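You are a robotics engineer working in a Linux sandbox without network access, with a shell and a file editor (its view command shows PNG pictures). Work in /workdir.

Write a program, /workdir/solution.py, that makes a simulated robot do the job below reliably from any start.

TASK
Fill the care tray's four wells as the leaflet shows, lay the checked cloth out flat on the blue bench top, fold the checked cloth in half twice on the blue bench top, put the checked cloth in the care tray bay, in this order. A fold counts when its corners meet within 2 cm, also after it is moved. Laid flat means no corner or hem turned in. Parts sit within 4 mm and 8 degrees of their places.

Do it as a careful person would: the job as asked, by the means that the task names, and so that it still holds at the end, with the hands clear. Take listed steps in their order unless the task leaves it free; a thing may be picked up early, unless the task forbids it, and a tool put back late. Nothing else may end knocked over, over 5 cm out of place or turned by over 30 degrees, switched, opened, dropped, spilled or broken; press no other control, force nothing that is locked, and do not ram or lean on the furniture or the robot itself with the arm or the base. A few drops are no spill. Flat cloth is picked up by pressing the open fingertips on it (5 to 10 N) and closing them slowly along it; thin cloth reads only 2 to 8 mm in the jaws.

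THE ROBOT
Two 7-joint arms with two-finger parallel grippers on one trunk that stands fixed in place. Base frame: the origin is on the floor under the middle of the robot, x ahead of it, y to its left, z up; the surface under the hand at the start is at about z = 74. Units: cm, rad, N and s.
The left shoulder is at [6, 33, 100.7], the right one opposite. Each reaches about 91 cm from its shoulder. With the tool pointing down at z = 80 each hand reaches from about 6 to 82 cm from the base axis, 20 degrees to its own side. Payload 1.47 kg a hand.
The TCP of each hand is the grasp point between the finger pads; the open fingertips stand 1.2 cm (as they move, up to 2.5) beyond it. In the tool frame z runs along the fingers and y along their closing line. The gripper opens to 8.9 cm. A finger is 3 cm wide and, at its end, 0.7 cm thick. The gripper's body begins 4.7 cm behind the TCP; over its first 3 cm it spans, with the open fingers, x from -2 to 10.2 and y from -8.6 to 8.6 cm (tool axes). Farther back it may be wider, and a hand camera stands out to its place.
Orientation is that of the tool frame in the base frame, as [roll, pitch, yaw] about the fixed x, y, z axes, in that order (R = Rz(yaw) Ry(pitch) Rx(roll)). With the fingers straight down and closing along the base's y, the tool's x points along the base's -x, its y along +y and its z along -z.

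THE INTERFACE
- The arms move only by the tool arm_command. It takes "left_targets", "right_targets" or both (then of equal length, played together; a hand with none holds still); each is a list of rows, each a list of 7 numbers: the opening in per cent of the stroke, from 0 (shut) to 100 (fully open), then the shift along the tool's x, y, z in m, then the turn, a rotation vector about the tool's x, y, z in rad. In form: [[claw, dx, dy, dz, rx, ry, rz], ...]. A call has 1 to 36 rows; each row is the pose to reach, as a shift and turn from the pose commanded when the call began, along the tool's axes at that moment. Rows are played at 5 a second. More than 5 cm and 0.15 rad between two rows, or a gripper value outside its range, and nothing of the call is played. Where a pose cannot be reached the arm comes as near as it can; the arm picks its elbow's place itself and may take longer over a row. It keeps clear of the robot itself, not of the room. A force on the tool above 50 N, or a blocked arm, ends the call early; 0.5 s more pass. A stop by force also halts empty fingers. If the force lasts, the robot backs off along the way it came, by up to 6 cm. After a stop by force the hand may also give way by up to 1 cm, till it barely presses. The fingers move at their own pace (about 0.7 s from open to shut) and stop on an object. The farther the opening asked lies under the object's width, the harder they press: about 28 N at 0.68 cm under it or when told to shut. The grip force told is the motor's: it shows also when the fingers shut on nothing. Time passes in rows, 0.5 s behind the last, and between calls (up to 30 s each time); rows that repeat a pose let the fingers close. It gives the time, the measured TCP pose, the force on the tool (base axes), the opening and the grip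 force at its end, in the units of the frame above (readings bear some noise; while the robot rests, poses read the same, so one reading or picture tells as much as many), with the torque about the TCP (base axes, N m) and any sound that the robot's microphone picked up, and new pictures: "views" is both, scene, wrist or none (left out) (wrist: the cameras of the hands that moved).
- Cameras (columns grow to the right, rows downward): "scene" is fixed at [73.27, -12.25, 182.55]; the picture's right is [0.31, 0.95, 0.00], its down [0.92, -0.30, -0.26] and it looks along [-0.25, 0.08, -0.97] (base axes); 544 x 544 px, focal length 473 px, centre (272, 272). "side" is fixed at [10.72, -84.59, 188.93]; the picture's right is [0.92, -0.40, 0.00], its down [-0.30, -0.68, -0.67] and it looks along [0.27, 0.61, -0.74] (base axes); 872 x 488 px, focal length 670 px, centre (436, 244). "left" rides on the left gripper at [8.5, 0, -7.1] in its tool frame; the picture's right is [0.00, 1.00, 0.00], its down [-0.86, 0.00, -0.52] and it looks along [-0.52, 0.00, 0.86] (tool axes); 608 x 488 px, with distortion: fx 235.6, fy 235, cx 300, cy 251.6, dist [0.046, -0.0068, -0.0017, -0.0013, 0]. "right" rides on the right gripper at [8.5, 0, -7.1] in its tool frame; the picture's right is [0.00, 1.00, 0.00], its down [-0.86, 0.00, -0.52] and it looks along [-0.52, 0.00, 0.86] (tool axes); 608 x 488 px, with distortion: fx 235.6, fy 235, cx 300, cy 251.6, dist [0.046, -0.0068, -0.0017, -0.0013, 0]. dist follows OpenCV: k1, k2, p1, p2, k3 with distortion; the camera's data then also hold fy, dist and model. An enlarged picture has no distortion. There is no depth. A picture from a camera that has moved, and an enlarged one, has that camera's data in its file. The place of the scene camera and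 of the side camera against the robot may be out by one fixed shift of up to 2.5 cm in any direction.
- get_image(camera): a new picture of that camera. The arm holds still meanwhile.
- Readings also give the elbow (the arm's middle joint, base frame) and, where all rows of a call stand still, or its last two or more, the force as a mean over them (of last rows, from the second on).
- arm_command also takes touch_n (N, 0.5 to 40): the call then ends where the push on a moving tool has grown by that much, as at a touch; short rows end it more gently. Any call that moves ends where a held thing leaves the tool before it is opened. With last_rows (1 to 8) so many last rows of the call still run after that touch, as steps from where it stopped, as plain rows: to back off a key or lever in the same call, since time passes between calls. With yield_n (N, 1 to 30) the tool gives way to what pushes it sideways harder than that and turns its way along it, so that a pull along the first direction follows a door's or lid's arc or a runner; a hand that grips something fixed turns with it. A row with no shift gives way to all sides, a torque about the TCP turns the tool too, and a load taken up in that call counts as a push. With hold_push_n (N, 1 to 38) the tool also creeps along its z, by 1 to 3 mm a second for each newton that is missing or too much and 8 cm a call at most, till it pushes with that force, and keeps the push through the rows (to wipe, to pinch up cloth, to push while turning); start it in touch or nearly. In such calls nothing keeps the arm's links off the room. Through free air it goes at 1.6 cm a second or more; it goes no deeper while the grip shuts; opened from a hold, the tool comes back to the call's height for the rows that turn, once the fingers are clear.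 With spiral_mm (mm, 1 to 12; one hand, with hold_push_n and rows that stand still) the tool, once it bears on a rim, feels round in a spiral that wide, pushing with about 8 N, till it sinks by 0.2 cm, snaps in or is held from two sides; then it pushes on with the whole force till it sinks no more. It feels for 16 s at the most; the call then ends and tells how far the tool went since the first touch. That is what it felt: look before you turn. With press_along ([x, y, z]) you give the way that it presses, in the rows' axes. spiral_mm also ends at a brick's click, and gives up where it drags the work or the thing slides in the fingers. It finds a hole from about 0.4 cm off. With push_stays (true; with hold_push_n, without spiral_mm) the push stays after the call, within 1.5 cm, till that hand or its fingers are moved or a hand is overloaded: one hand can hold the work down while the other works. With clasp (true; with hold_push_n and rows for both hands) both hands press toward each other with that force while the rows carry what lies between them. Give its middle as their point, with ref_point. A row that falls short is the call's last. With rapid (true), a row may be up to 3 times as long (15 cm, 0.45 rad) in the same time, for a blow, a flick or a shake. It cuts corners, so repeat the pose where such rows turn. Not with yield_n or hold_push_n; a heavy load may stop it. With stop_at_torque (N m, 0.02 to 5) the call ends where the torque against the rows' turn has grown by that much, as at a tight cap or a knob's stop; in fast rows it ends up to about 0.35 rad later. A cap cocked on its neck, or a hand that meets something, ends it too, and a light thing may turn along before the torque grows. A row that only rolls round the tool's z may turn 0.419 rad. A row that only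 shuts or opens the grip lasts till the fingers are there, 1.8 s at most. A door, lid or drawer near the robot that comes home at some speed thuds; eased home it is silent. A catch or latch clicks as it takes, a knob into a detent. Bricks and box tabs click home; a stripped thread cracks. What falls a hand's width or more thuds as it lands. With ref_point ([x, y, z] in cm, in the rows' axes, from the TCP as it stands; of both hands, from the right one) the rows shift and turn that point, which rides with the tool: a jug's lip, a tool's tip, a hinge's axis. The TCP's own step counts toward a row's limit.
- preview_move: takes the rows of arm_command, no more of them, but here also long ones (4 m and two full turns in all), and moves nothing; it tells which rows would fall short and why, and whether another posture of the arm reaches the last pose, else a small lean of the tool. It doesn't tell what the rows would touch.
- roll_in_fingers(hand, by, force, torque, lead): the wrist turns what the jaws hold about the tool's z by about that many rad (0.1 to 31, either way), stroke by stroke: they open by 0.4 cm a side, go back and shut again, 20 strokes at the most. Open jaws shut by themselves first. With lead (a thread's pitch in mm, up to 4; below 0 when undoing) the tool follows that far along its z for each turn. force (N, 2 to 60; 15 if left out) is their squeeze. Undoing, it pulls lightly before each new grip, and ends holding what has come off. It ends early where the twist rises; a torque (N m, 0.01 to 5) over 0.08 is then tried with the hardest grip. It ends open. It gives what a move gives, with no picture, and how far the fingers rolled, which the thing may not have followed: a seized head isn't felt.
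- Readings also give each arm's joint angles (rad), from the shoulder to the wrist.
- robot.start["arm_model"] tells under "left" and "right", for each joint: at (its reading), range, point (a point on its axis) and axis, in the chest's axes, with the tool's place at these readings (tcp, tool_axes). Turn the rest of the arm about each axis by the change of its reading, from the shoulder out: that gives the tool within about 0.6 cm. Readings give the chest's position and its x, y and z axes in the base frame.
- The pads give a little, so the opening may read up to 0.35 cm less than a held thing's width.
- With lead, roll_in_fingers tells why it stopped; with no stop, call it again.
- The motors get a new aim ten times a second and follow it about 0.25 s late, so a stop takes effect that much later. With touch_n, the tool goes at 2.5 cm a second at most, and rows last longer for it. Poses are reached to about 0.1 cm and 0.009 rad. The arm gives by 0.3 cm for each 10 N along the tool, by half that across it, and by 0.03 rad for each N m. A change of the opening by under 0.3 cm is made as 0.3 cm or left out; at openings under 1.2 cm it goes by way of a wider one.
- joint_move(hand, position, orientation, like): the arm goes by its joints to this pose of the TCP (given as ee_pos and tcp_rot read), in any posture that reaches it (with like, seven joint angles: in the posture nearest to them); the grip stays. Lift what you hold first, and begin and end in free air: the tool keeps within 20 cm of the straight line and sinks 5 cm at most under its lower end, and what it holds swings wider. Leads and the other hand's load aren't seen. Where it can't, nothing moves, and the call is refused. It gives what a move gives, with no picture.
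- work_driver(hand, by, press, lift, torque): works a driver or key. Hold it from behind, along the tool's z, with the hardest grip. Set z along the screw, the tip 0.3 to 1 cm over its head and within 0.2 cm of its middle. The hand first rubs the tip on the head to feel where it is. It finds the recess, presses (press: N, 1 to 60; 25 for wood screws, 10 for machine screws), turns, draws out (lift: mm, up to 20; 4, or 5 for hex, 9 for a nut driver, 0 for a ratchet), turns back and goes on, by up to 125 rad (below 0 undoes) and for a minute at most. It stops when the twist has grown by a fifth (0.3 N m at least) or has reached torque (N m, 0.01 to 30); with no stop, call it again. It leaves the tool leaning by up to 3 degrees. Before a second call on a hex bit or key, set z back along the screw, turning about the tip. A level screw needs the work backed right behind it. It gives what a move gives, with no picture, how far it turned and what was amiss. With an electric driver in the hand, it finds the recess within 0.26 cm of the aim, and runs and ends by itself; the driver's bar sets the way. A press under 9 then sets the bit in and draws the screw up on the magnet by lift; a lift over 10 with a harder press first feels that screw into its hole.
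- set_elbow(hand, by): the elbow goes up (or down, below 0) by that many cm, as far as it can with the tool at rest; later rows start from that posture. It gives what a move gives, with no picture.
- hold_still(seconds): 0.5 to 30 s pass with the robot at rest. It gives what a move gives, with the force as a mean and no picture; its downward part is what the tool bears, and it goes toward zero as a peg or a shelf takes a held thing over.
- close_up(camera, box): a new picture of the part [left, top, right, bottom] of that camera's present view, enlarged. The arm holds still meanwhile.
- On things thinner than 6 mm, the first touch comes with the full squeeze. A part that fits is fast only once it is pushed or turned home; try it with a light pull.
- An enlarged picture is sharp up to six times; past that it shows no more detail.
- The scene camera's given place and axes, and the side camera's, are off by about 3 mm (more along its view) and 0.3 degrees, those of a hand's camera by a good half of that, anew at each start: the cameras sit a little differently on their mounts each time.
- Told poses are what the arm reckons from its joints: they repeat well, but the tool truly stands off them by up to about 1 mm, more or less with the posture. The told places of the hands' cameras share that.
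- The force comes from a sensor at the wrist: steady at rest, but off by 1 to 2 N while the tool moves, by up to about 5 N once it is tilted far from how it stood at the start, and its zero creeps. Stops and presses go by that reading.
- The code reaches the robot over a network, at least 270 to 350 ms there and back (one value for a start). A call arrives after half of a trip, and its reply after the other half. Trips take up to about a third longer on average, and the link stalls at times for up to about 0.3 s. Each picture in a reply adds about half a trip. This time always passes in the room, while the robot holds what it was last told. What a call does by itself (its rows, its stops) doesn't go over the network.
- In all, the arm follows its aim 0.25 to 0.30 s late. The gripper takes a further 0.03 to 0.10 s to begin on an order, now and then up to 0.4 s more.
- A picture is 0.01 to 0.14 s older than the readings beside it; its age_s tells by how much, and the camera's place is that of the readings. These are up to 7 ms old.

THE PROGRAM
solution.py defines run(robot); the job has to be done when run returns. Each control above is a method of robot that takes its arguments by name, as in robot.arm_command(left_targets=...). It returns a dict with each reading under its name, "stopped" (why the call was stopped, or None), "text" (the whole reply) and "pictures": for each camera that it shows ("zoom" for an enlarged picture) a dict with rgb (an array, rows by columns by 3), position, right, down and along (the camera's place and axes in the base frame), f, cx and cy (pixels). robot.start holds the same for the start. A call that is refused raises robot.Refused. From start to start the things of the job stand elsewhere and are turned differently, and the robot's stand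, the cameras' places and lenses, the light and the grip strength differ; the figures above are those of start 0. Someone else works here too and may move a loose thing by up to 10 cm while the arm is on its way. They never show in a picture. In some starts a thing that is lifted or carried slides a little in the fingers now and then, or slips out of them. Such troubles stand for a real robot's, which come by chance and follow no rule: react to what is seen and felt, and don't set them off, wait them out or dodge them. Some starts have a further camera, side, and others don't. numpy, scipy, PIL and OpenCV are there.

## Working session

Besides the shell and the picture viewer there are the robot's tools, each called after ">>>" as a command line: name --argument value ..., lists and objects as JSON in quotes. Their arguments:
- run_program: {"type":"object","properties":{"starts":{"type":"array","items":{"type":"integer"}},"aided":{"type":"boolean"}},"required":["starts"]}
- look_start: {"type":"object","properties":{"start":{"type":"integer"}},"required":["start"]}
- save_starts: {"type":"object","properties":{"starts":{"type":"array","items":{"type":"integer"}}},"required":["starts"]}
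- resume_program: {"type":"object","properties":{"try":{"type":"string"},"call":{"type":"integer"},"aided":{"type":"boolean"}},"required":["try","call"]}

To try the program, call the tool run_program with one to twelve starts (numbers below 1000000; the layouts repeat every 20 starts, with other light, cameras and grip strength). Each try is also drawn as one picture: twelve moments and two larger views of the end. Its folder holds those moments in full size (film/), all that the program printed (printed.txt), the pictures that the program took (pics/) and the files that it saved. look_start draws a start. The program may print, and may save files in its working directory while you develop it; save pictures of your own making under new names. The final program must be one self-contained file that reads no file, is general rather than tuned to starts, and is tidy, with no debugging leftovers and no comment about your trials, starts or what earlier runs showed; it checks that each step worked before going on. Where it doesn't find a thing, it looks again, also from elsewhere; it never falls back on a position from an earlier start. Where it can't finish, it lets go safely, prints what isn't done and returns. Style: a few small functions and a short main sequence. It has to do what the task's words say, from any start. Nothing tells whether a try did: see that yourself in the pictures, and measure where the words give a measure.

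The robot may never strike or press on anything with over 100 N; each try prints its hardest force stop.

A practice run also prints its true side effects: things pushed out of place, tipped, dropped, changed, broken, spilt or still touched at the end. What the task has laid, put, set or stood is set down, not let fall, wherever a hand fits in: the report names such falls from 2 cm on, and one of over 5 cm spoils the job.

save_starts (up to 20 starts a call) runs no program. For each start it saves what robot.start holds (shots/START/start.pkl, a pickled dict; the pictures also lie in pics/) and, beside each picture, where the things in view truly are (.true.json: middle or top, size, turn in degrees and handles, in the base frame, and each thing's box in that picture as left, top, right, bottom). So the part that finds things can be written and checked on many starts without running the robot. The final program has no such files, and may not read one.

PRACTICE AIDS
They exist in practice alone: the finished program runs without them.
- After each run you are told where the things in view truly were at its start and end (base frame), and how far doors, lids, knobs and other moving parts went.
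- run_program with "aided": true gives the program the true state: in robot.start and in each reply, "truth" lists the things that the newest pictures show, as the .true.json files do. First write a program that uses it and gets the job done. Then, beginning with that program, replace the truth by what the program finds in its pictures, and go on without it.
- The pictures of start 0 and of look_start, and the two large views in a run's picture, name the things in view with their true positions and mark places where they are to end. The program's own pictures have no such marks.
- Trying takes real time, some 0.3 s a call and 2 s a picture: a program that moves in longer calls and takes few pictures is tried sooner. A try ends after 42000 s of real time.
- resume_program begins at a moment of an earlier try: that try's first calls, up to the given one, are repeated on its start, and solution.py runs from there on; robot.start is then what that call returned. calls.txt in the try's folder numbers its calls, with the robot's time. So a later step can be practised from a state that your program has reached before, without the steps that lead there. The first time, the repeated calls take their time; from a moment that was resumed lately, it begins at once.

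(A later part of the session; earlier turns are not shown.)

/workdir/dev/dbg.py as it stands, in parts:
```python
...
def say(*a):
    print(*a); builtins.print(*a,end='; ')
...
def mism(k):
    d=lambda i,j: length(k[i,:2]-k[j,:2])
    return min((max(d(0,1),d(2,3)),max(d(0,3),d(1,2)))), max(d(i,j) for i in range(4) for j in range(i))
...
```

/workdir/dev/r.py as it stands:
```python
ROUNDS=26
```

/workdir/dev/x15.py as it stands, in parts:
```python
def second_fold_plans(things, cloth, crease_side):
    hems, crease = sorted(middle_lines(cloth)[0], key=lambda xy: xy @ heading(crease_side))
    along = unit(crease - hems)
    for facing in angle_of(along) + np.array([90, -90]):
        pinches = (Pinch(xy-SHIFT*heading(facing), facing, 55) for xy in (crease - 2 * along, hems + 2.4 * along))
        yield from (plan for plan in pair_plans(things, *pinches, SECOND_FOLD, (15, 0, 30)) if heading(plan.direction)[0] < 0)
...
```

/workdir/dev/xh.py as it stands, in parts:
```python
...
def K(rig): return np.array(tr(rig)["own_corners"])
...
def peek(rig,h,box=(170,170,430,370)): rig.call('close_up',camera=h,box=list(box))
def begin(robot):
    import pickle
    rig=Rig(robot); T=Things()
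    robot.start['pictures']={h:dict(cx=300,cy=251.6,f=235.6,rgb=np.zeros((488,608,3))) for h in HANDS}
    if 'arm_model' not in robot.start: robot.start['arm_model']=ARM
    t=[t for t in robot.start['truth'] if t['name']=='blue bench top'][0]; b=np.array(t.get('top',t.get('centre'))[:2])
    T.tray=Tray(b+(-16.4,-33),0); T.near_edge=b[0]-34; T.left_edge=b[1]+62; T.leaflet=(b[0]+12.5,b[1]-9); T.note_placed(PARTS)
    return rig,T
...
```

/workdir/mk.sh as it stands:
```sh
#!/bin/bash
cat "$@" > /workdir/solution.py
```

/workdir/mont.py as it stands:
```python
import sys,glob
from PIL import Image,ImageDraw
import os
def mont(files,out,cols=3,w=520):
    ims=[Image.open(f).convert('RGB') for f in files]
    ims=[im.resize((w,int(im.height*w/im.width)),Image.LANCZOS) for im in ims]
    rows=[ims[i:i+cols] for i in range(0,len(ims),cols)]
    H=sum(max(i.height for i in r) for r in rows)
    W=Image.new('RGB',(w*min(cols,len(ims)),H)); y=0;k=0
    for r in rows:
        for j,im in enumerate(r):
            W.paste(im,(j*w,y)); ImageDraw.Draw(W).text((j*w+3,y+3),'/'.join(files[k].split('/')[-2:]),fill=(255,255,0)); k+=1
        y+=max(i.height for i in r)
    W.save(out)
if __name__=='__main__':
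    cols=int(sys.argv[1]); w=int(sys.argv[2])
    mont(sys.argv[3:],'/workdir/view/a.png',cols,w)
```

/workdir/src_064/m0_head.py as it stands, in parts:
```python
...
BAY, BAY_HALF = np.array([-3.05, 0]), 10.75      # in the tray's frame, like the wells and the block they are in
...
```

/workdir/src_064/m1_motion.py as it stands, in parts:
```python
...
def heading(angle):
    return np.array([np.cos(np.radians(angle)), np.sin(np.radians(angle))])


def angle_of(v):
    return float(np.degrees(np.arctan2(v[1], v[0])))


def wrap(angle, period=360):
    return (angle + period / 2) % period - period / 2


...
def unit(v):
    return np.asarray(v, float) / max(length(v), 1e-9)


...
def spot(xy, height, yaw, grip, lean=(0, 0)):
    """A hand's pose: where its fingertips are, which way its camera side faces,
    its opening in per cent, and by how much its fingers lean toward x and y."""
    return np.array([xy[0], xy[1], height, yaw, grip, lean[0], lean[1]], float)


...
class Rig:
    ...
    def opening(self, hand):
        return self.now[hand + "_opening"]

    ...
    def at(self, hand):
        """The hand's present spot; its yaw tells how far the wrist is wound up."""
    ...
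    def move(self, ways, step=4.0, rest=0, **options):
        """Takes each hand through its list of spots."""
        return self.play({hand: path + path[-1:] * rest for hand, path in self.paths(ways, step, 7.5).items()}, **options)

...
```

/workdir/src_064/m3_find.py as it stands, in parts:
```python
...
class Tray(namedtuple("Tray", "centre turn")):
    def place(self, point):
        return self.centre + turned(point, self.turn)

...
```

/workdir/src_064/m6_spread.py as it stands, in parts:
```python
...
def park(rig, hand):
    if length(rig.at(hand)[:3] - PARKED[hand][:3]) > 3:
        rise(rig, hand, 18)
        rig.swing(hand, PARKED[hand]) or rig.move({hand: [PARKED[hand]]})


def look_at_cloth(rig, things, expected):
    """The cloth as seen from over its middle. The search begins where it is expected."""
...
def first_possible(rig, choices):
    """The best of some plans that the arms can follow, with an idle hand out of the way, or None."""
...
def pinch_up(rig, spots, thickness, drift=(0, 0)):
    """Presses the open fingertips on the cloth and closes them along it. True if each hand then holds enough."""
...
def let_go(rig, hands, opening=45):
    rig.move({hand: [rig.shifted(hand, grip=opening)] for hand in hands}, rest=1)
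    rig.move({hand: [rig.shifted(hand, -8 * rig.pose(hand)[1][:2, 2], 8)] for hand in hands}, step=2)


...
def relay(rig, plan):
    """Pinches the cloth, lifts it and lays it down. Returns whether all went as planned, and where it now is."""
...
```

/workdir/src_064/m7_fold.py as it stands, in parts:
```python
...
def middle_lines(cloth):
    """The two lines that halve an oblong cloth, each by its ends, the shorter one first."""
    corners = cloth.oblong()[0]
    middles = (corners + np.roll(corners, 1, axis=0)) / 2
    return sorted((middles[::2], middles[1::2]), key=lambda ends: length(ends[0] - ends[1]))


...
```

View /workdir/view/a.png

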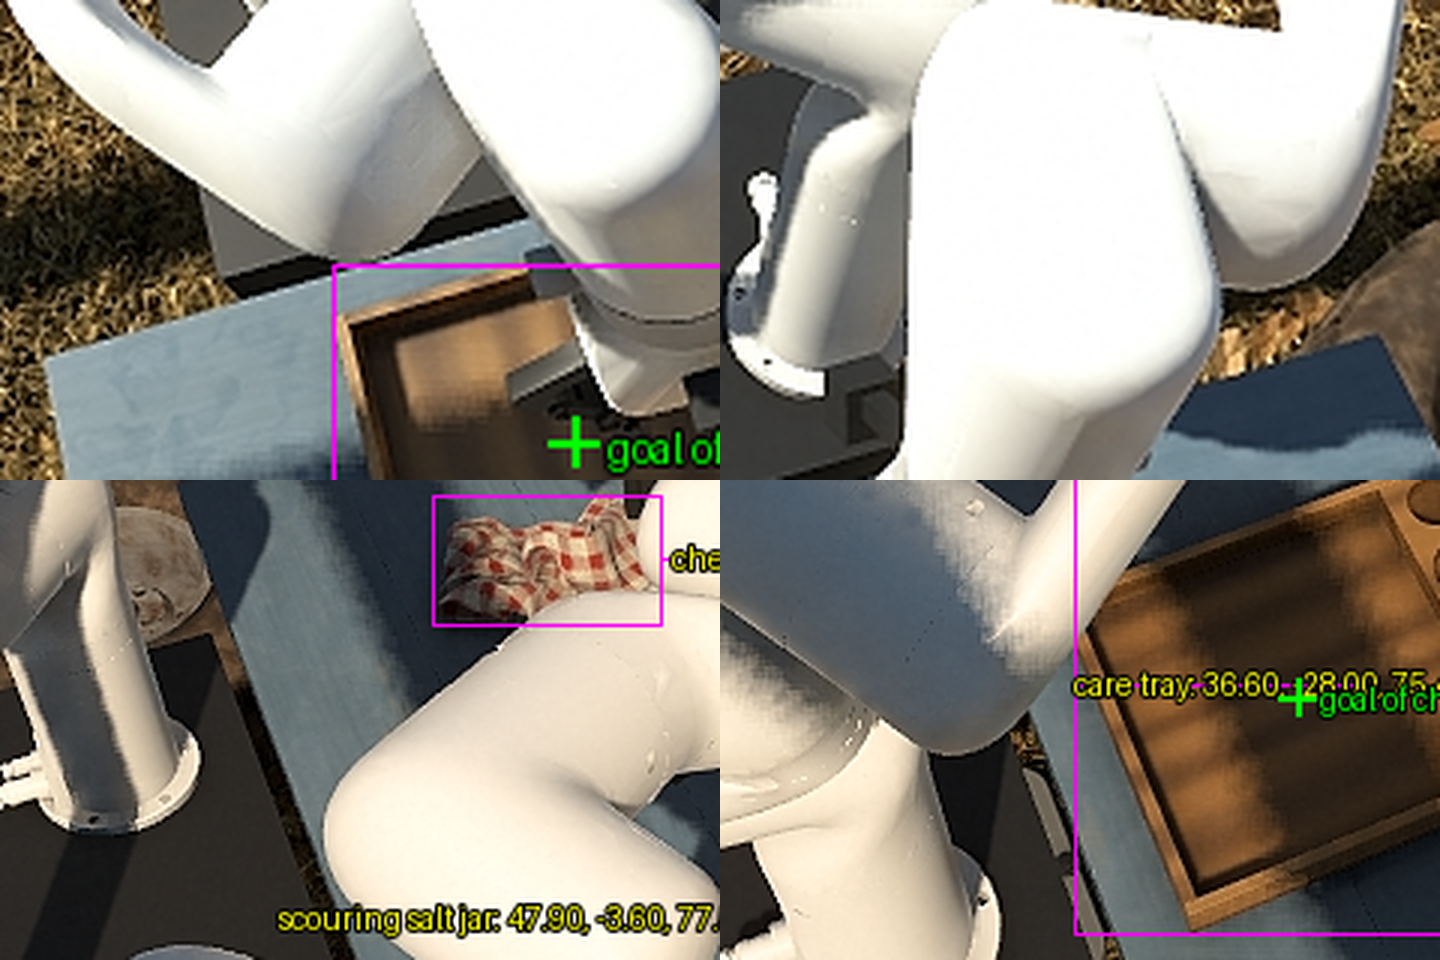

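```bash
cd /workdir && cat dev/x18.py | head -40; cat > dev/x19.py <<'E'
RIM_COURSE=((-8.2,19),(-8.2,15.5),(1.8,7),(9.2,7),(15.2,3.1),(17.7,1.9))
def draw_over_rim(rig, things, cloth, crease_side, way):
    park(rig, "left")
    crease, opposite = max((ends[::w] for ends in middle_lines(cloth) for w in (1, -1)), key=lambda ends: ends[0] @ heading(crease_side))
    outward = unit(crease - opposite)
    yaw = things.tray.turn + wrap(angle_of(outward) + 90 - things.tray.turn, 180)
    grasp = spot(crease - outward, 0.9, yaw, 45, -5 * outward)
    ahead = way * heading(things.tray.turn + 90)
    course = [spot(crease - 3 * outward, 4, yaw, 0), spot(crease - 7 * outward, 19, yaw, 0)]
    course += [spot(things.tray.place((BAY[0] - 0.3, 11.15 + way * s)), h, things.tray.turn, 0, -20 * ahead * (h < 10)) for s, h in RIM_COURSE]
    if rig.move({"right": [grasp + [0, 0, 15, 0, 0, 0, 0]]}) and pinch_up(rig, {"right": grasp}, 0.3, -2 * outward):
        ok=rig.move({"right": course[:3]}, step=2.5, rest=2); k=K(rig); say('\n hang',ok,rig.opening('right'),k[:,2]-74,k[:,1]-rig.at('right')[1],k[:,0]-rig.at('right')[0]); peek(rig,'right',(100,150,500,488))
        ok=rig.move({"right": course[3:]}, step=2.5)
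    end = rig.at("right")
    let_go(rig, ["right"], 30)
    return end[:2] - 6 * ahead, angle_of(ahead)
def state(rig,tag):
    k=K(rig); say('\n',tag,k[:,0]-k[:,0].mean(),k[:,1]-k[:,1].mean(),k[:,2]-74,np.round(mism(k)[1],1))
def run(robot):
    rig,T=begin(robot)
    cloth=look_at_cloth(rig,T,K(rig)[:,:2].mean(0))
    plan=first_possible(rig,second_fold_plans(T,cloth,240))
    done,xy=relay(rig,plan); side=plan.direction
    for way in (1,-1,1,-1):
        cloth=look_at_cloth(rig,T,xy); state(rig,'before %d'%way)
        xy,side=draw_over_rim(rig,T,cloth,side,way)
        if way<0 and 0: break
    cloth=look_at_cloth(rig,T,xy); state(rig,'end')
E
sed -i 's/for way in (1,-1,1,-1):/for way in (1,-1):/' dev/x19.py
./mk.sh src/m[0-7]*.py dev/dbg.py dev/r.py dev/xh.py dev/x19.py
```

```text
def run(robot):
    rig,T=begin(robot)
    cl=look_at_cloth(rig,T,K(rig)[:,:2].mean(0)+(-4,6))
    plan=first_possible(rig,second_fold_plans(T,cl,SIDE1)); ways=plan.ways; h1,h2=ways
    rig.move({h:w[:1] for h,w in ways.items()})
    ok=pinch_doubled(rig,{h:w[ONTO] for h,w in ways.items()},0.33); say(ok,[rig.opening(h) for h in ways]); peek(rig,h2,(200,170,400,320))
    rig.move({h:w[UP:READY+1] for h,w in ways.items()},step=2.5,rest=3)
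    u=heading(plan.direction); v=unit(ways[h2][TAUT,:2]-ways[h1][TAUT,:2])
    def course(c,w0): return {h:[spot(w[TAUT,:2]+(a+15)*u+v*w0/2*(1 if h==h2 else -1),z,w[TAUT,3],0,-l*u) for a,z,l in c] for h,w in ways.items()}
    for w0 in WIDE:
        rig.move(course([(-15,17,0)],w0),step=0.3,rest=4); rel(rig,plan,'w%.1f F%.1f'%(w0,(rig.force(h1)-rig.force(h2))[:2]@v/2)); peek(rig,h2,(180,110,420,300))
    for i,c in enumerate(COURSES):
        rig.move(course(c[:2],w0),step=3,rest=3); rel(rig,plan,'hang')
        ok=rig.move(course(c[2:],w0),step=2); rel(rig,plan,'L%d %s'%(i,ok))
        if i<len(COURSES)-1: rig.move(course([(0,14,c[-1][2]),(-4,20,c[-1][2]/2)],w0),step=3)
    let_go(rig,ways,30); rel(rig,plan,'free'); look_at_cloth(rig,T,plan.middle)
```

>>> resume_program --try "064_start91" --call 171 --aided true

```text
start 91: the program ran to its end; ended at 556 s after 55 calls; force stops 0; side effects: none; picture: runs/072_start91/film.png
truly, at the start (base frame, cm): flax oil bottle middle [58.4, -43.7, 78.9], turned -39.0 degrees; wax tin middle [50.7, -7.1, 75.7], turned 80.0 degrees; scouring salt jar middle [59.1, -36.5, 77.5], turned -49.0 degrees; pot brush middle [57.6, -21.6, 77.5], turned 89.0 degrees; checked cloth middle [41.1, 31.4, 75.7], its own corners [[36.4, 34.2, 74.1], [30.5, 27.9, 74.7], [46.6, 33.7, 75.7], [49.1, 41.2, 74.4]], 26% lying open; blue bench top top [53.0, 0.0, 74.0], turned -90.0 degrees; care tray bay top [33.5, -33.0, 74.6], turned -90.0 degrees; care tray middle [36.6, -33.0, 75.4], turned -90.0 degrees; leaflet middle [75.5, -29.0, 87.3], turned -90.0 degrees
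truly, at the end (base frame, cm): flax oil bottle middle [47.5, -24.8, 80.3], turned -37.0 degrees; wax tin middle [47.4, -30.3, 77.1], turned 80.0 degrees; scouring salt jar middle [47.5, -35.9, 78.9], turned -45.0 degrees; pot brush middle [47.5, -41.3, 78.9], turned 77.0 degrees; checked cloth middle [33.5, -11.5, 74.6], its own corners [[26.2, -19.8, 74.7], [26.3, -19.9, 74.5], [26.3, -18.6, 74.1], [25.9, -19.5, 74.7]], 24% lying open; blue bench top top [53.0, 0.0, 74.0], turned -90.0 degrees; care tray bay top [33.5, -33.0, 74.6], turned -90.0 degrees; care tray middle [36.6, -33.0, 75.4], turned -90.0 degrees
4: 51% (1.4) 26: 27% (4.7) 
 before 1 [1.6, 1.2, 0.1, -2.9] [-1.1, -0.1, 0.9, 0.1] [0.1, 0.1, 0.8, 0.1] 4.7; 
 hang True 0.35 [3.4, 3.2, 3.7, 4.0] [0.1, 0.6, 2.0, 0.4] [-6.4, -6.3, -6.0, -6.9]; 40: 26% (1.3) 
 before -1 [0.0, 0.1, 0.1, -0.3] [-0.4, -0.4, 0.9, -0.2] [0.6, 0.5, 0.1, 0.7] 1.3; 55: 26% (1.3) 
 end [0.0, 0.1, 0.1, -0.3] [-0.3, -0.4, 0.9, -0.0] [0.7, 0.5, 0.1, 0.7] 1.3;
```

```bash
cd /workdir && cut -c1-220 runs/072_start91/log.txt | tail -12; ls runs/072_start91/pics; cat last.sh; ./last.sh 3 500
```

```text
 before 1 [1.6, 1.2, 0.1, -2.9] [-1.1, -0.1, 0.9, 0.1] [0.1, 0.1, 0.8, 0.1] 4.7
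   pinch right [41.9, 7.7, 1.0, -69.0, 0.0, 4.7, 2.1] F [0.5, 0.9, 4.8] open 0.61 ff 15.5 q [0.7, 0.5, 0.2, 2.0, -0.2, 0.6, 2.2]

 hang True 0.35 [3.4, 3.2, 3.7, 4.0] [0.1, 0.6, 2.0, 0.4] [-6.4, -6.3, -6.0, -6.9]
LOOK call 40 t 527.3 area 26.3 true 0.26 [[26.2, -19.3, 74.6], [26.3, -19.3, 74.5], [26.3, -18.0, 74.1], [25.9, -19.1, 74.7]] sides [16.8 17.7 17.1 16.7] gaps [0.5 0.4 0.4 0.8] mism 1.2 1.3 blunt [-0.6 -0.7 -0.8  0. ] ev

 before -1 [0.0, 0.1, 0.1, -0.3] [-0.4, -0.4, 0.9, -0.2] [0.6, 0.5, 0.1, 0.7] 1.3
   pinch right [34.1, -4.9, 0.3, 1.6, 0.0, 0.3, -5.1] F [0.1, 1.3, 1.1] open 0.29 ff 28.1 q [0.4, 0.2, 0.4, 2.5, -0.3, 0.6, 1.0]
LOOK call 55 t 555.2 area 25.9 true 0.24 [[26.2, -19.8, 74.7], [26.3, -19.9, 74.5], [26.3, -18.6, 74.1], [25.9, -19.5, 74.7]] sides [16.7 17.4 17.1 16.5] gaps [0.3 0.4 0.4 0.8] mism 1.0 1.3 blunt [-0.8 -0.6 -0.8 -0. ] ev

 end [0.0, 0.1, 0.1, -0.3] [-0.3, -0.4, 0.9, -0.0] [0.7, 0.5, 0.1, 0.7] 1.3
211_zoom.json
211_zoom.png
213_zoom.json
213_zoom.png
238_zoom.json
238_zoom.png
246_zoom.json
246_zoom.png
253_zoom.json
253_zoom.png
267_zoom.json
267_zoom.png
269_zoom.json
269_zoom.png
#!/bin/bash
# montage of the newest run's pictures: last.sh cols width [pattern]
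cd /workdir; d=$(ls -d runs/* | sort -V | tail -1); python3 mont.py $1 $2 $(ls $d/pics/*${3}*.png | grep -v /000_); echo $d; date
runs/072_start91
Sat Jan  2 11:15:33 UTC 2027
```

View /workdir/view/a.png

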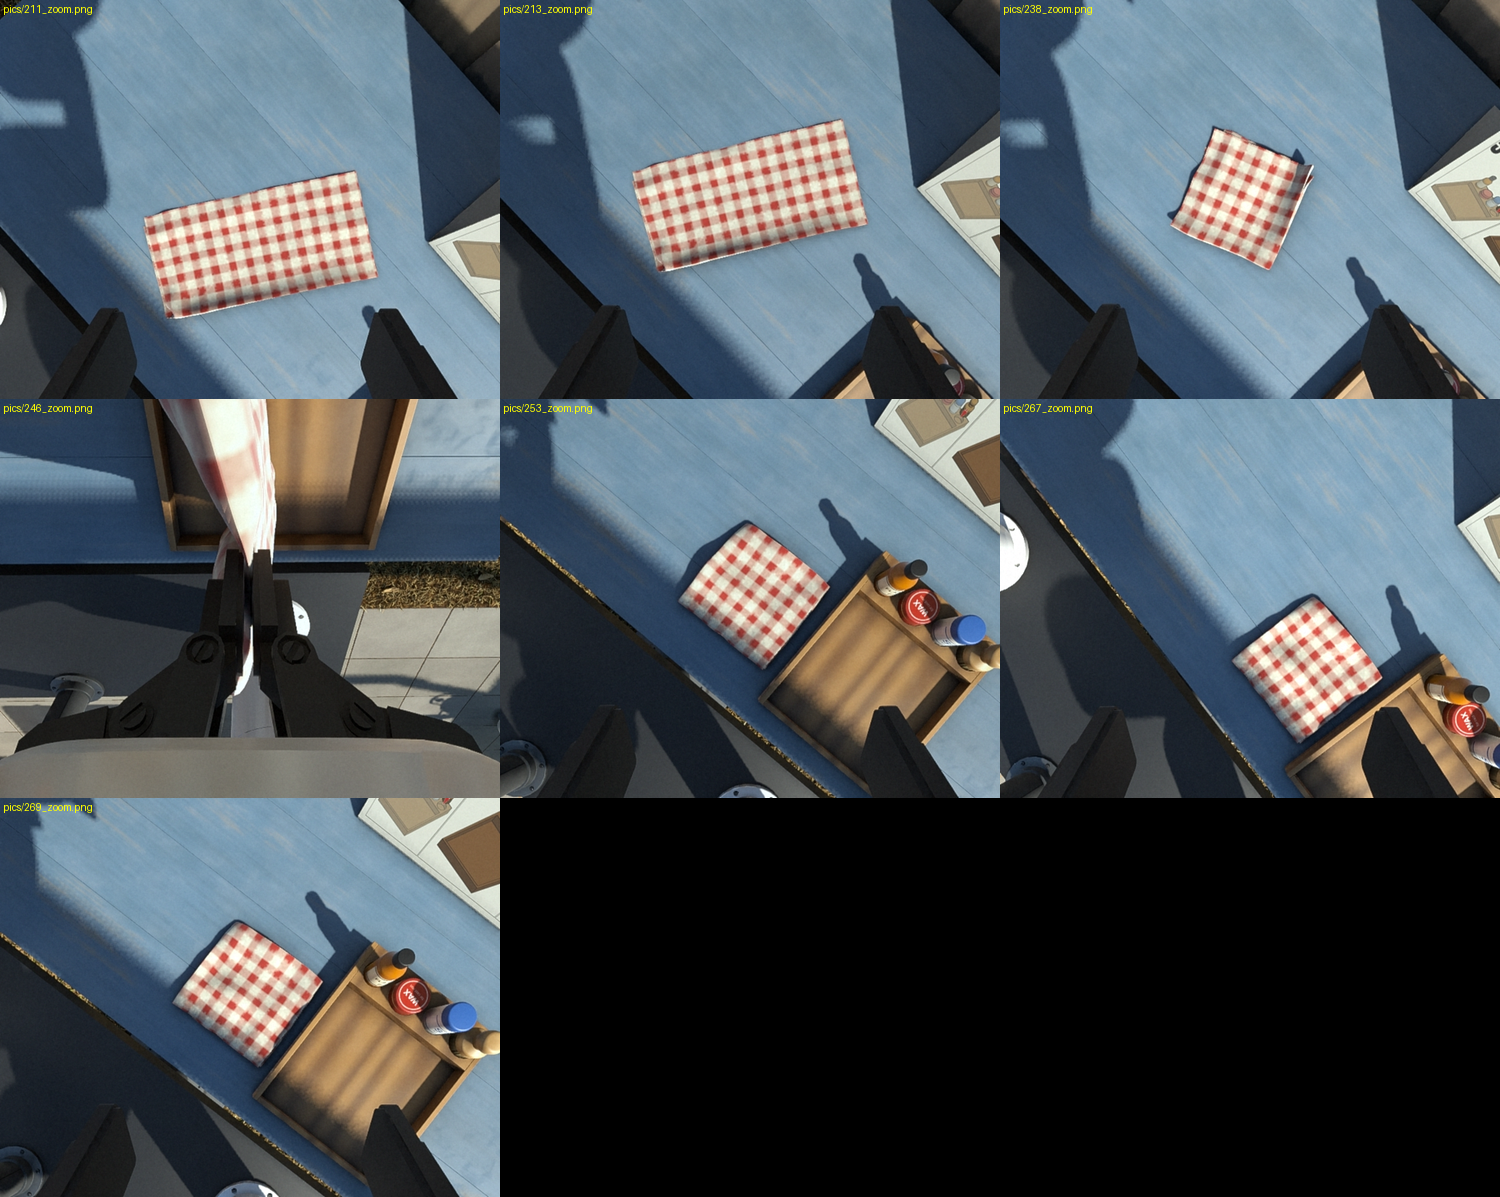

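```bash
cd /workdir; grep -B2 -A1 "  stow right" runs/0[56]*/log.txt | grep -E "pinch|stow right|corners" | sed -E 's/ q \[.*//; s/runs\///; s/\/log.txt//' | cut -c1-150 | grep -v corners
```

```text
053_start41-   pinch right [42.8, 13.0, 0.5, -73.9, 0.0, 5.2, 1.4] F [-1.0, -0.9, 3.6] open 0.49 ff 28.3
053_start41:   stow right [33.0, -34.5, 1.7, -4.5, 0.0, 1.2, 20.1] F [-0.3, -0.7, 0.2] open 0.43 ff 27.9
054_start64-   pinch right [46.8, 16.1, 0.4, -74.3, 0.0, 5.1, 1.5] F [-1.2, -0.1, 3.4] open 0.53 ff 20.3
054_start64:   stow right [48.2, -29.6, 1.9, -0.8, 0.0, 0.1, 19.8] F [-0.2, 0.2, 0.4] open 0.53 ff 19.0
054_start68-   pinch right [51.9, 7.7, 0.4, -74.0, 0.0, 4.8, 1.5] F [-1.5, 0.5, 2.8] open 0.52 ff 27.8
054_start68:   stow right [53.1, -39.6, 1.9, -0.3, 0.0, 0.5, 20.1] F [-0.3, 0.4, 0.6] open 0.48 ff 27.7
054_start72-   pinch right [43.3, 17.5, 0.4, -74.6, 0.0, 4.8, 1.3] F [-1.2, 0.0, 3.3] open 0.52 ff 17.2
054_start72:   stow right [43.3, -29.6, 1.7, -1.0, 0.0, 0.3, 20.2] F [-1.5, 0.1, -0.2] open 0.48 ff 27.8
054_start74-   pinch right [43.1, 2.3, 0.5, -76.8, 0.0, 5.1, 1.1] F [-0.6, 0.1, 2.9] open 0.53 ff 20.1
054_start74:   stow right [38.4, -44.8, 2.0, -1.4, 0.0, 0.8, 19.8] F [0.0, -0.2, 1.3] open 0.49 ff 18.9
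054_start77-   pinch right [43.4, 7.6, 0.4, -74.7, 0.0, 5.1, 1.5] F [-1.1, -0.1, 3.0] open 0.53 ff 28.1
054_start77:   stow right [43.2, -39.2, 1.9, -2.7, 0.0, 0.7, 19.7] F [0.2, 0.3, 0.3] open 0.44 ff 28.0
064_start80-   pinch right [41.9, 11.9, 0.3, -81.1, 0.0, 5.1, 1.0] F [-0.8, 0.4, 2.6] open 0.63 ff 15.6
064_start80:   stow right [33.0, -35.0, 1.9, -2.6, 0.0, 0.7, 19.4] F [-0.3, 0.2, -0.1] open 0.48 ff 27.5
064_start82-   pinch right [43.7, 17.5, 0.3, -75.1, 0.0, 4.9, 1.4] F [-0.4, 0.7, 2.9] open 0.56 ff 17.6
064_start82:   stow right [43.2, -29.7, 2.0, -1.0, 0.0, 0.5, 19.6] F [0.4, 0.2, -0.2] open 0.43 ff 27.8
064_start83-   pinch right [42.5, 7.9, 0.3, -76.0, 0.0, 4.6, 1.0] F [-0.9, 0.3, 2.4] open 0.61 ff 14.3
064_start83:   stow right [37.7, -39.3, 1.8, -3.7, 0.0, 1.5, 20.0] F [0.5, 0.9, 0.0] open 0.47 ff 21.1
064_start85-   pinch right [48.7, 2.6, 0.7, -80.8, 0.0, 5.0, 1.2] F [-0.1, -0.2, 4.0] open 0.47 ff 28.0
064_start85:   stow right [48.5, -49.6, 2.0, -0.6, 0.0, -0.0, 20.1] F [-0.1, -0.3, 0.9] open 0.4 ff 27.3
064_start87-   pinch right [41.9, 7.5, 0.2, -71.4, 0.0, 4.8, 1.9] F [-0.8, -0.2, 3.0] open 0.48 ff 27.8
064_start87:   stow right [37.6, -39.6, 2.0, -3.4, 0.0, 0.9, 20.0] F [0.1, -0.1, 0.2] open 0.44 ff 27.9
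064_start90-   pinch right [48.7, 2.6, 0.4, -74.8, 0.0, 5.2, 1.8] F [-0.6, 0.9, 2.9] open 0.57 ff 19.2
064_start90:   stow right [48.0, -44.6, 2.0, -0.7, 0.0, -0.2, 19.6] F [1.3, 0.9, -0.2] open 0.52 ff 18.2
064_start91-   pinch right [42.0, 7.9, 0.7, -69.2, 0.0, 4.9, 1.8] F [0.0, 1.1, 4.9] open 0.64 ff 17.6
064_start91:   stow right [33.2, -39.7, 1.9, -2.0, 0.0, 0.5, 20.0] F [0.0, 1.1, 2.1] open 0.4 ff 28.3
```

```bash
cd /workdir && grep -E "doubled|FOLD|hang t" runs/064_start8[0-9]/log.txt runs/064_start9[01]/log.txt | grep -E "doubled" | sed -E 's/ q \[.*//; s/runs\/064_start//; s/\/log.txt//' | cut -c1-130; for s in 80 81 82 83 84 85 86 87 88 89 90 91; do echo -n "$s: "; tr -d '\n' < runs/064_start$s/printed.txt | sed -E 's/.*filled/filled/' | cut -c1-900; echo; done
```

```text
80:   doubled left [44.8, 19.7, 3.7, 120.0, 0.0, -0.2, -0.1] F [-0.2, -0.4, 0.2] open 0.39 ff 27.7
80:   doubled right [51.1, 8.7, 0.8, -60.3, 0.0, -0.0, -0.0] F [-0.5, -0.1, 0.6] open 0.48 ff 17.4
81:   doubled left [44.8, 20.3, 3.7, 120.4, 0.0, 0.0, -0.2] F [0.0, 0.3, 0.5] open 0.44 ff 28.2
81:   doubled right [51.2, 9.3, 0.7, -59.4, 0.0, 0.1, 0.3] F [0.1, -0.1, 0.7] open 1.29 ff 27.9
81:   doubled left [44.7, 20.2, 3.7, 121.0, 0.0, -0.3, -0.2] F [0.3, 0.4, 0.3] open 0.44 ff 18.2
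81:   doubled right [51.3, 9.5, 0.7, -58.5, 0.0, -0.2, -0.1] F [0.3, -0.2, 0.2] open 1.22 ff 26.1
82:   doubled left [48.8, 23.5, 3.7, 119.8, 0.0, -0.1, 0.1] F [0.1, -0.1, -0.1] open 0.6 ff 4.2
82:   doubled right [54.9, 12.5, 0.7, -60.3, 0.0, -0.1, -0.3] F [-0.2, 0.6, -0.3] open 0.64 ff 3.0
83:   doubled right [44.6, 3.1, 3.5, -120.2, 0.0, -0.1, -0.1] F [0.2, 0.8, -0.3] open 0.47 ff 14.4
83:   doubled left [51.0, 14.1, 0.7, 60.0, 0.0, 0.2, -0.3] F [-0.4, -0.2, 0.6] open 0.76 ff 5.1
84:   doubled left [54.0, 17.1, 3.7, 120.2, 0.0, -0.1, -0.2] F [-1.1, 0.0, -0.4] open 0.53 ff 2.6
84:   doubled right [60.4, 6.3, 0.7, -59.9, 0.0, -0.0, -0.1] F [-0.3, -0.4, 1.2] open 0.77 ff 4.8
84:   doubled left [53.8, 17.1, 3.6, 119.6, 0.0, -0.0, -0.1] F [-1.1, 0.2, -0.2] open 0.43 ff 22.1
84:   doubled right [60.1, 6.3, 0.8, -59.8, 0.0, -0.0, -0.1] F [-1.2, -0.7, 0.3] open 0.43 ff 21.6
85:   doubled left [54.0, 11.6, 3.7, 119.4, 0.0, 0.2, 0.1] F [-0.1, 0.2, 0.3] open 0.76 ff 3.2
85:   doubled right [60.2, 0.6, 0.7, -60.4, 0.0, 0.3, -0.1] F [-0.1, 0.5, 1.6] open 0.58 ff 4.8
86:   doubled right [44.8, 2.6, 3.7, -118.8, 0.0, 0.2, 0.2] F [0.5, -0.4, 0.2] open 0.47 ff 17.8
86:   doubled left [51.0, 13.6, 0.7, 60.9, 0.0, -0.1, 0.0] F [0.8, -0.1, 1.6] open 0.66 ff 4.6
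87:   doubled right [44.8, 2.8, 3.6, -120.6, 0.0, 0.1, 0.2] F [0.1, -0.3, -0.1] open 0.44 ff 27.6
87:   doubled left [51.2, 13.7, 0.7, 59.3, 0.0, 0.0, -0.0] F [-0.4, 0.1, 0.1] open 0.68 ff 4.2
89:   doubled left [53.5, 17.2, 3.7, 119.5, 0.0, 0.2, 0.1] F [0.3, -0.3, -0.3] open 0.65 ff 3.1
89:   doubled right [59.8, 6.0, 0.8, -60.6, 0.0, -0.1, 0.1] F [0.6, 0.5, 1.3] open 0.68 ff 5.7
90:   doubled left [53.6, 10.0, 3.6, 120.7, 0.0, 0.1, -0.2] F [-0.2, 0.2, -0.1] open 0.52 ff 17.0
90:   doubled right [60.0, -1.0, 0.6, -59.4, 0.0, 0.1, -0.1] F [0.3, 0.5, -0.1] open 0.6 ff 5.1
91:   doubled right [43.5, 3.5, 3.6, -119.6, 0.0, 0.3, -0.2] F [0.0, 0.3, -0.5] open 0.45 ff 27.7
91:   doubled left [49.6, 14.2, 0.8, 60.7, 0.0, 0.2, -0.0] F [0.2, 0.0, 2.8] open 0.45 ff 28.1
80: filled 110 248.3; 117: 30% TIP 90; 136: 35% HEM 0; 154: 77% HEM 180; 172: 93% WIPE 6; 183: 101% WIPE 2; 194: 101% FOLD1 120; 212: 52% (0.3) FOLD2 195; 234: 26% (1.9) STOW; 248: 26% (0.8) SEATED 4; 

81: filled 114 224.7; 119: 29% TIP 90; 138: 37% EDGE FAILED 180; 154: 38% EDGE 180; 172: 44% HEM 0; 190: 69% HEM 180; 208: 98% WIPE 6; 219: 100% WIPE 2; 230: 101% FOLD1 120; 248: 52% (0.6) FOLD2 195; 270: 27% HEM 180; 288: 32% HEM FAILED 0; 304: 33% TIP 90; 323: 47% EDGE 0; 343: 48% EDGE 0; 363: 48% HEM 180; 380: 82% HEM 0; 398: 94% WIPE 6; 409: 99% WIPE 2; 420: 100% FOLD1 120; 438: 52% (2.8) FOLD2 195; 460: 29% (4.7) HEM 180; 480: 27% TIP 90; 501: 18% TIP 90; 522: 24% EDGE FAILED 180; 538: 25% TIP 90; 557: 40% EDGE 0; TROUBLE the cloth does not lie folded in the bay; 

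82: filled 71 143.6; 78: 27% TIP 90; 97: 28% TIP 90; 118: 34% EDGE 180; 136: 46% HEM 0; 154: 73% HEM 180; 172: 95% WIPE 6; 183: 100% WIPE 2; 194: 100% FOLD1 120; 212: 51% (0.5) FOLD2 195; 234: 26% (1.9) STOW; 248: 26% (1.1) SEATED 4; 

83: filled 70 155.3; 80: 27% TIP 90; 101: 39% EDGE FAILED 180; 117: 72% HEM 0; 135: 86% WIPE 6; 146: 91% HEM 180; 163: 94% WIPE 6; 174: 102% WIPE 2; 185: 102% MEND 1.5; 202: 98% WIPE 4; 213: 102% WIPE 2; 224: 102% FOLD1 240; 242: 52% (0.2) FOLD2 195; 264: 27% (1.8) STOW; 278: 26% (0.9) SEATED 4; 

84: filled 68 133.0; 75: 27% TIP 90; 97: 38% EDGE 180; 115: 62% HEM 180; 133: 76% HEM FAILED 0; 151: 77% HEM 180; 169: 92% WIPE 6; 180: 94% WIPE 2; 191: 97% HEM 0; 208: 97% WIPE 6; 219: 100% WIPE 2; 230: 101% FOLD1 120; 248: 52% (0.7) FOLD2 195; 270: 27% (1.6) HEM FAILED 180; 286: 27% (1.6) HEM FAILED 180; 302: 38% EDGE 180; 322: 44% EDGE 180; 340: 39% EDGE FAILED 0; 356: 39% HEM 0; 374: 67% HEM 180; 392: 91% WIPE 6; 403: 95% WIPE 2; 414: 96% HEM 0; 431: 95% WIPE 6; 442: 100% WIPE 2; 453: 100% FOLD1 120; 471: 52% (0.3) FOLD2 195; TROUBLE the cloth does not lie folded in the bay; 

85: filled 87 178.5; 94: 32% TIP 70; 111: 44% EDGE 180; 129: 51% HEM 0; 146: 90% WIPE 6; 157: 99% WIPE 2; 168: 100% MEND 1.0; 185: 96% WIPE 4; 196: 100% WIPE 2; 207: 100% FOLD1 120; 225: 51% (0.6) FOLD2 195; 247: 26% (1.7) STOW; 266: 26% (2.1) SEATED 4; 

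86: filled 68 133.9; 73: 32% TIP 90; 90: 45% EDGE 0; 110: 57% EDGE 0; 130: 56% EDGE 0; 150: 54% EDGE 0; 170: 54% TIP 90; 188: 35% EDGE 180; 208: 42% EDGE 180; 228: 38% EDGE 180; 248: 34% EDGE 180; 268: 31% TIP 90; 287: 34% EDGE 0; 307: 57% EDGE 180; 325: 96% WIPE 6; 336: 100% WIPE 2; 347: 100% FOLD1 240; 365: 52% (1.1) FOLD2 FAILED 195; 382: 51% (1.0) FOLD2 195; 404: 28% (3.4) HEM 180; 424: 22% (4.9) TIP 90; 445: 23% (4.5) TIP 90; 466: 37% EDGE 0; 484: 49% (3.4) EDGE 180; 504: 48% HEM 180; 524: 48% EDGE 180; 544: 50% TIP 90; TROUBLE the cloth does not lie folded in the bay; 

87: filled 70 162.0; 75: 28% TIP 90; 92: 38% EDGE 0; 112: 49% HEM 180; 130: 82% HEM FAILED 0; 148: 82% HEM 165; 165: 94% WIPE 6; 176: 99% WIPE 2; 187: 100% FOLD1 240; 205: 52% (0.6) FOLD2 195; 227: 27% (1.4) STOW; 241: 26% (0.8) SEATED 4; 

88: filled 69 155.8; 76: 27% TIP 70; 95: 37% EDGE 0; 113: 65% HEM 180; 131: 93% WIPE 6; 142: 98% HEM 180; 160: 92% WIPE 6; 171: 98% HEM 180; 189: 92% WIPE 6; 200: 98% HEM 180; 227: 93% WIPE 6; 238: 99% TIP 70; 257: 37% EDGE 0; 277: 68% HEM 180; 294: 83% HEM 0; 315: 86% EDGE 180; 335: 69% HEM 180; 353: 95% WIPE 6; 364: 99% WIPE 2; 375: 99% HEM 180; 393: 95% WIPE 6; 404: 99% WIPE 2; 415: 99% HEM 0; 432: 92% WIPE 6; 443: 99% WIPE 2; 454: 99% HEM 180; 472: 96% WIPE 6; TROUBLE the cloth does not lie folded in the bay; 

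89: filled 71 154.3; 76: 24% TIP 90; 95: 39% HEM 0; 112: 83% HEM 180; 130: 97% WIPE 6; 141: 103% WIPE 2; 152: 104% FOLD1 120; 170: 53% (0.3) FOLD2 195; 192: 28% (1.6) HEM FAILED 180; 208: 28% (3.6) TIP 90; 231: 23% TIP 90; 250: 24% TIP 90; 271: 42% TIP 90; 290: 41% EDGE 180; 310: 41% EDGE 0; 328: 78% HEM 180; 346: 95% WIPE 6; 357: 102% WIPE 2; 368: 102% FOLD1 120; 386: 54% (2.0) HEM 180; 405: 51% HEM 0; 424: 39% EDGE 180; 444: 44% TIP 90; 463: 55% EDGE 180; 481: 79% TIP 90; 500: 46% EDGE 180; 518: 61% EDGE FAILED 180; TROUBLE the cloth does not lie folded in the bay; 

90: filled 68 135.6; 75: 28% TIP 70; 92: 52% EDGE 0; 110: 63% HEM 180; 127: 73% EDGE 180; 145: 70% EDGE 0; 163: 76% HEM 180; 181: 77% TIP FAILED 70; 200: 78% TIP 70; 218: 34% EDGE 0; 238: 35% EDGE 180; 258: 39% HEM 0; 275: 41% EDGE 0; 293: 41% EDGE 180; 313: 38% TIP 70; 333: 28% EDGE 0; 351: 51% EDGE 0; 369: 59% HEM 180; 387: 53% HEM 0; 405: 86% WIPE 6; 416: 97% WIPE 2; 427: 98% HEM 0; 444: 94% WIPE 6; 455: 101% WIPE 2; 466: 101% FOLD1 120; 484: 52% (0.5) FOLD2 195; 506: 27% (2.1) STOW; TROUBLE the cloth does not lie folded in the bay; 

91: filled 68 134.4; 78: 27% TIP 90; 97: 42% HEM 0; 115: 76% HEM 0; 132: 95% WIPE 6; 143: 101% WIPE 2; 154: 101% FOLD1 240; 172: 51% (1.4) FOLD2 195; 194: 27% (2.2) STOW; 208: 28% (1.0) TIP 90; 230: 33% (4.3) EDGE 180; 250: 39% EDGE 0; 270: 45% HEM 180; 288: 61% HEM 0; 306: 92% WIPE 6; 317: 99% WIPE 2; 328: 99% MEND 2.1; 345: 97% WIPE 4; 356: 100% WIPE 2; 367: 100% MEND 2.3; 384: 96% WIPE 4; 395: 99% WIPE 2; 406: 101% MEND 2.1; 423: 96% WIPE 4; 434: 99% WIPE 2; 445: 101% HEM 0; 462: 95% WIPE 6; TROUBLE the cloth does not lie folded in the bay; 
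```

```bash
cd /workdir && cat dev/look1.py; python3 dev/look1.py 4 420 064_91:208 064_85:266 064_80:248 064_82:248 064_89:192 064_84:270 064_89:386 064_86:404
```

```text
import sys; sys.path.insert(0,'/workdir/dev')
from t_cloth import *
def mk(d):
    v=View.__new__(View); v.__dict__.update(d); v.rgb=v.rgb.astype(np.float32); return v
def get(a):
    r,c=a.split(':'); r=r.replace('_','_start')
    return [l for l in pickle.load(open(f'/workdir/runs/{r}/looks.pkl','rb')) if l['call']==int(c)][0]
if __name__=='__main__':
    ims=[]; cols=int(sys.argv[1]); w=int(sys.argv[2])
    for a in sys.argv[3:]:
        l=get(a); ims.append(draw(mk(l['pic']),np.array(l['centre']),23,a,l['true'],l.get('tray',((0,-200),0))))
    sheet(ims,cols,w)
```

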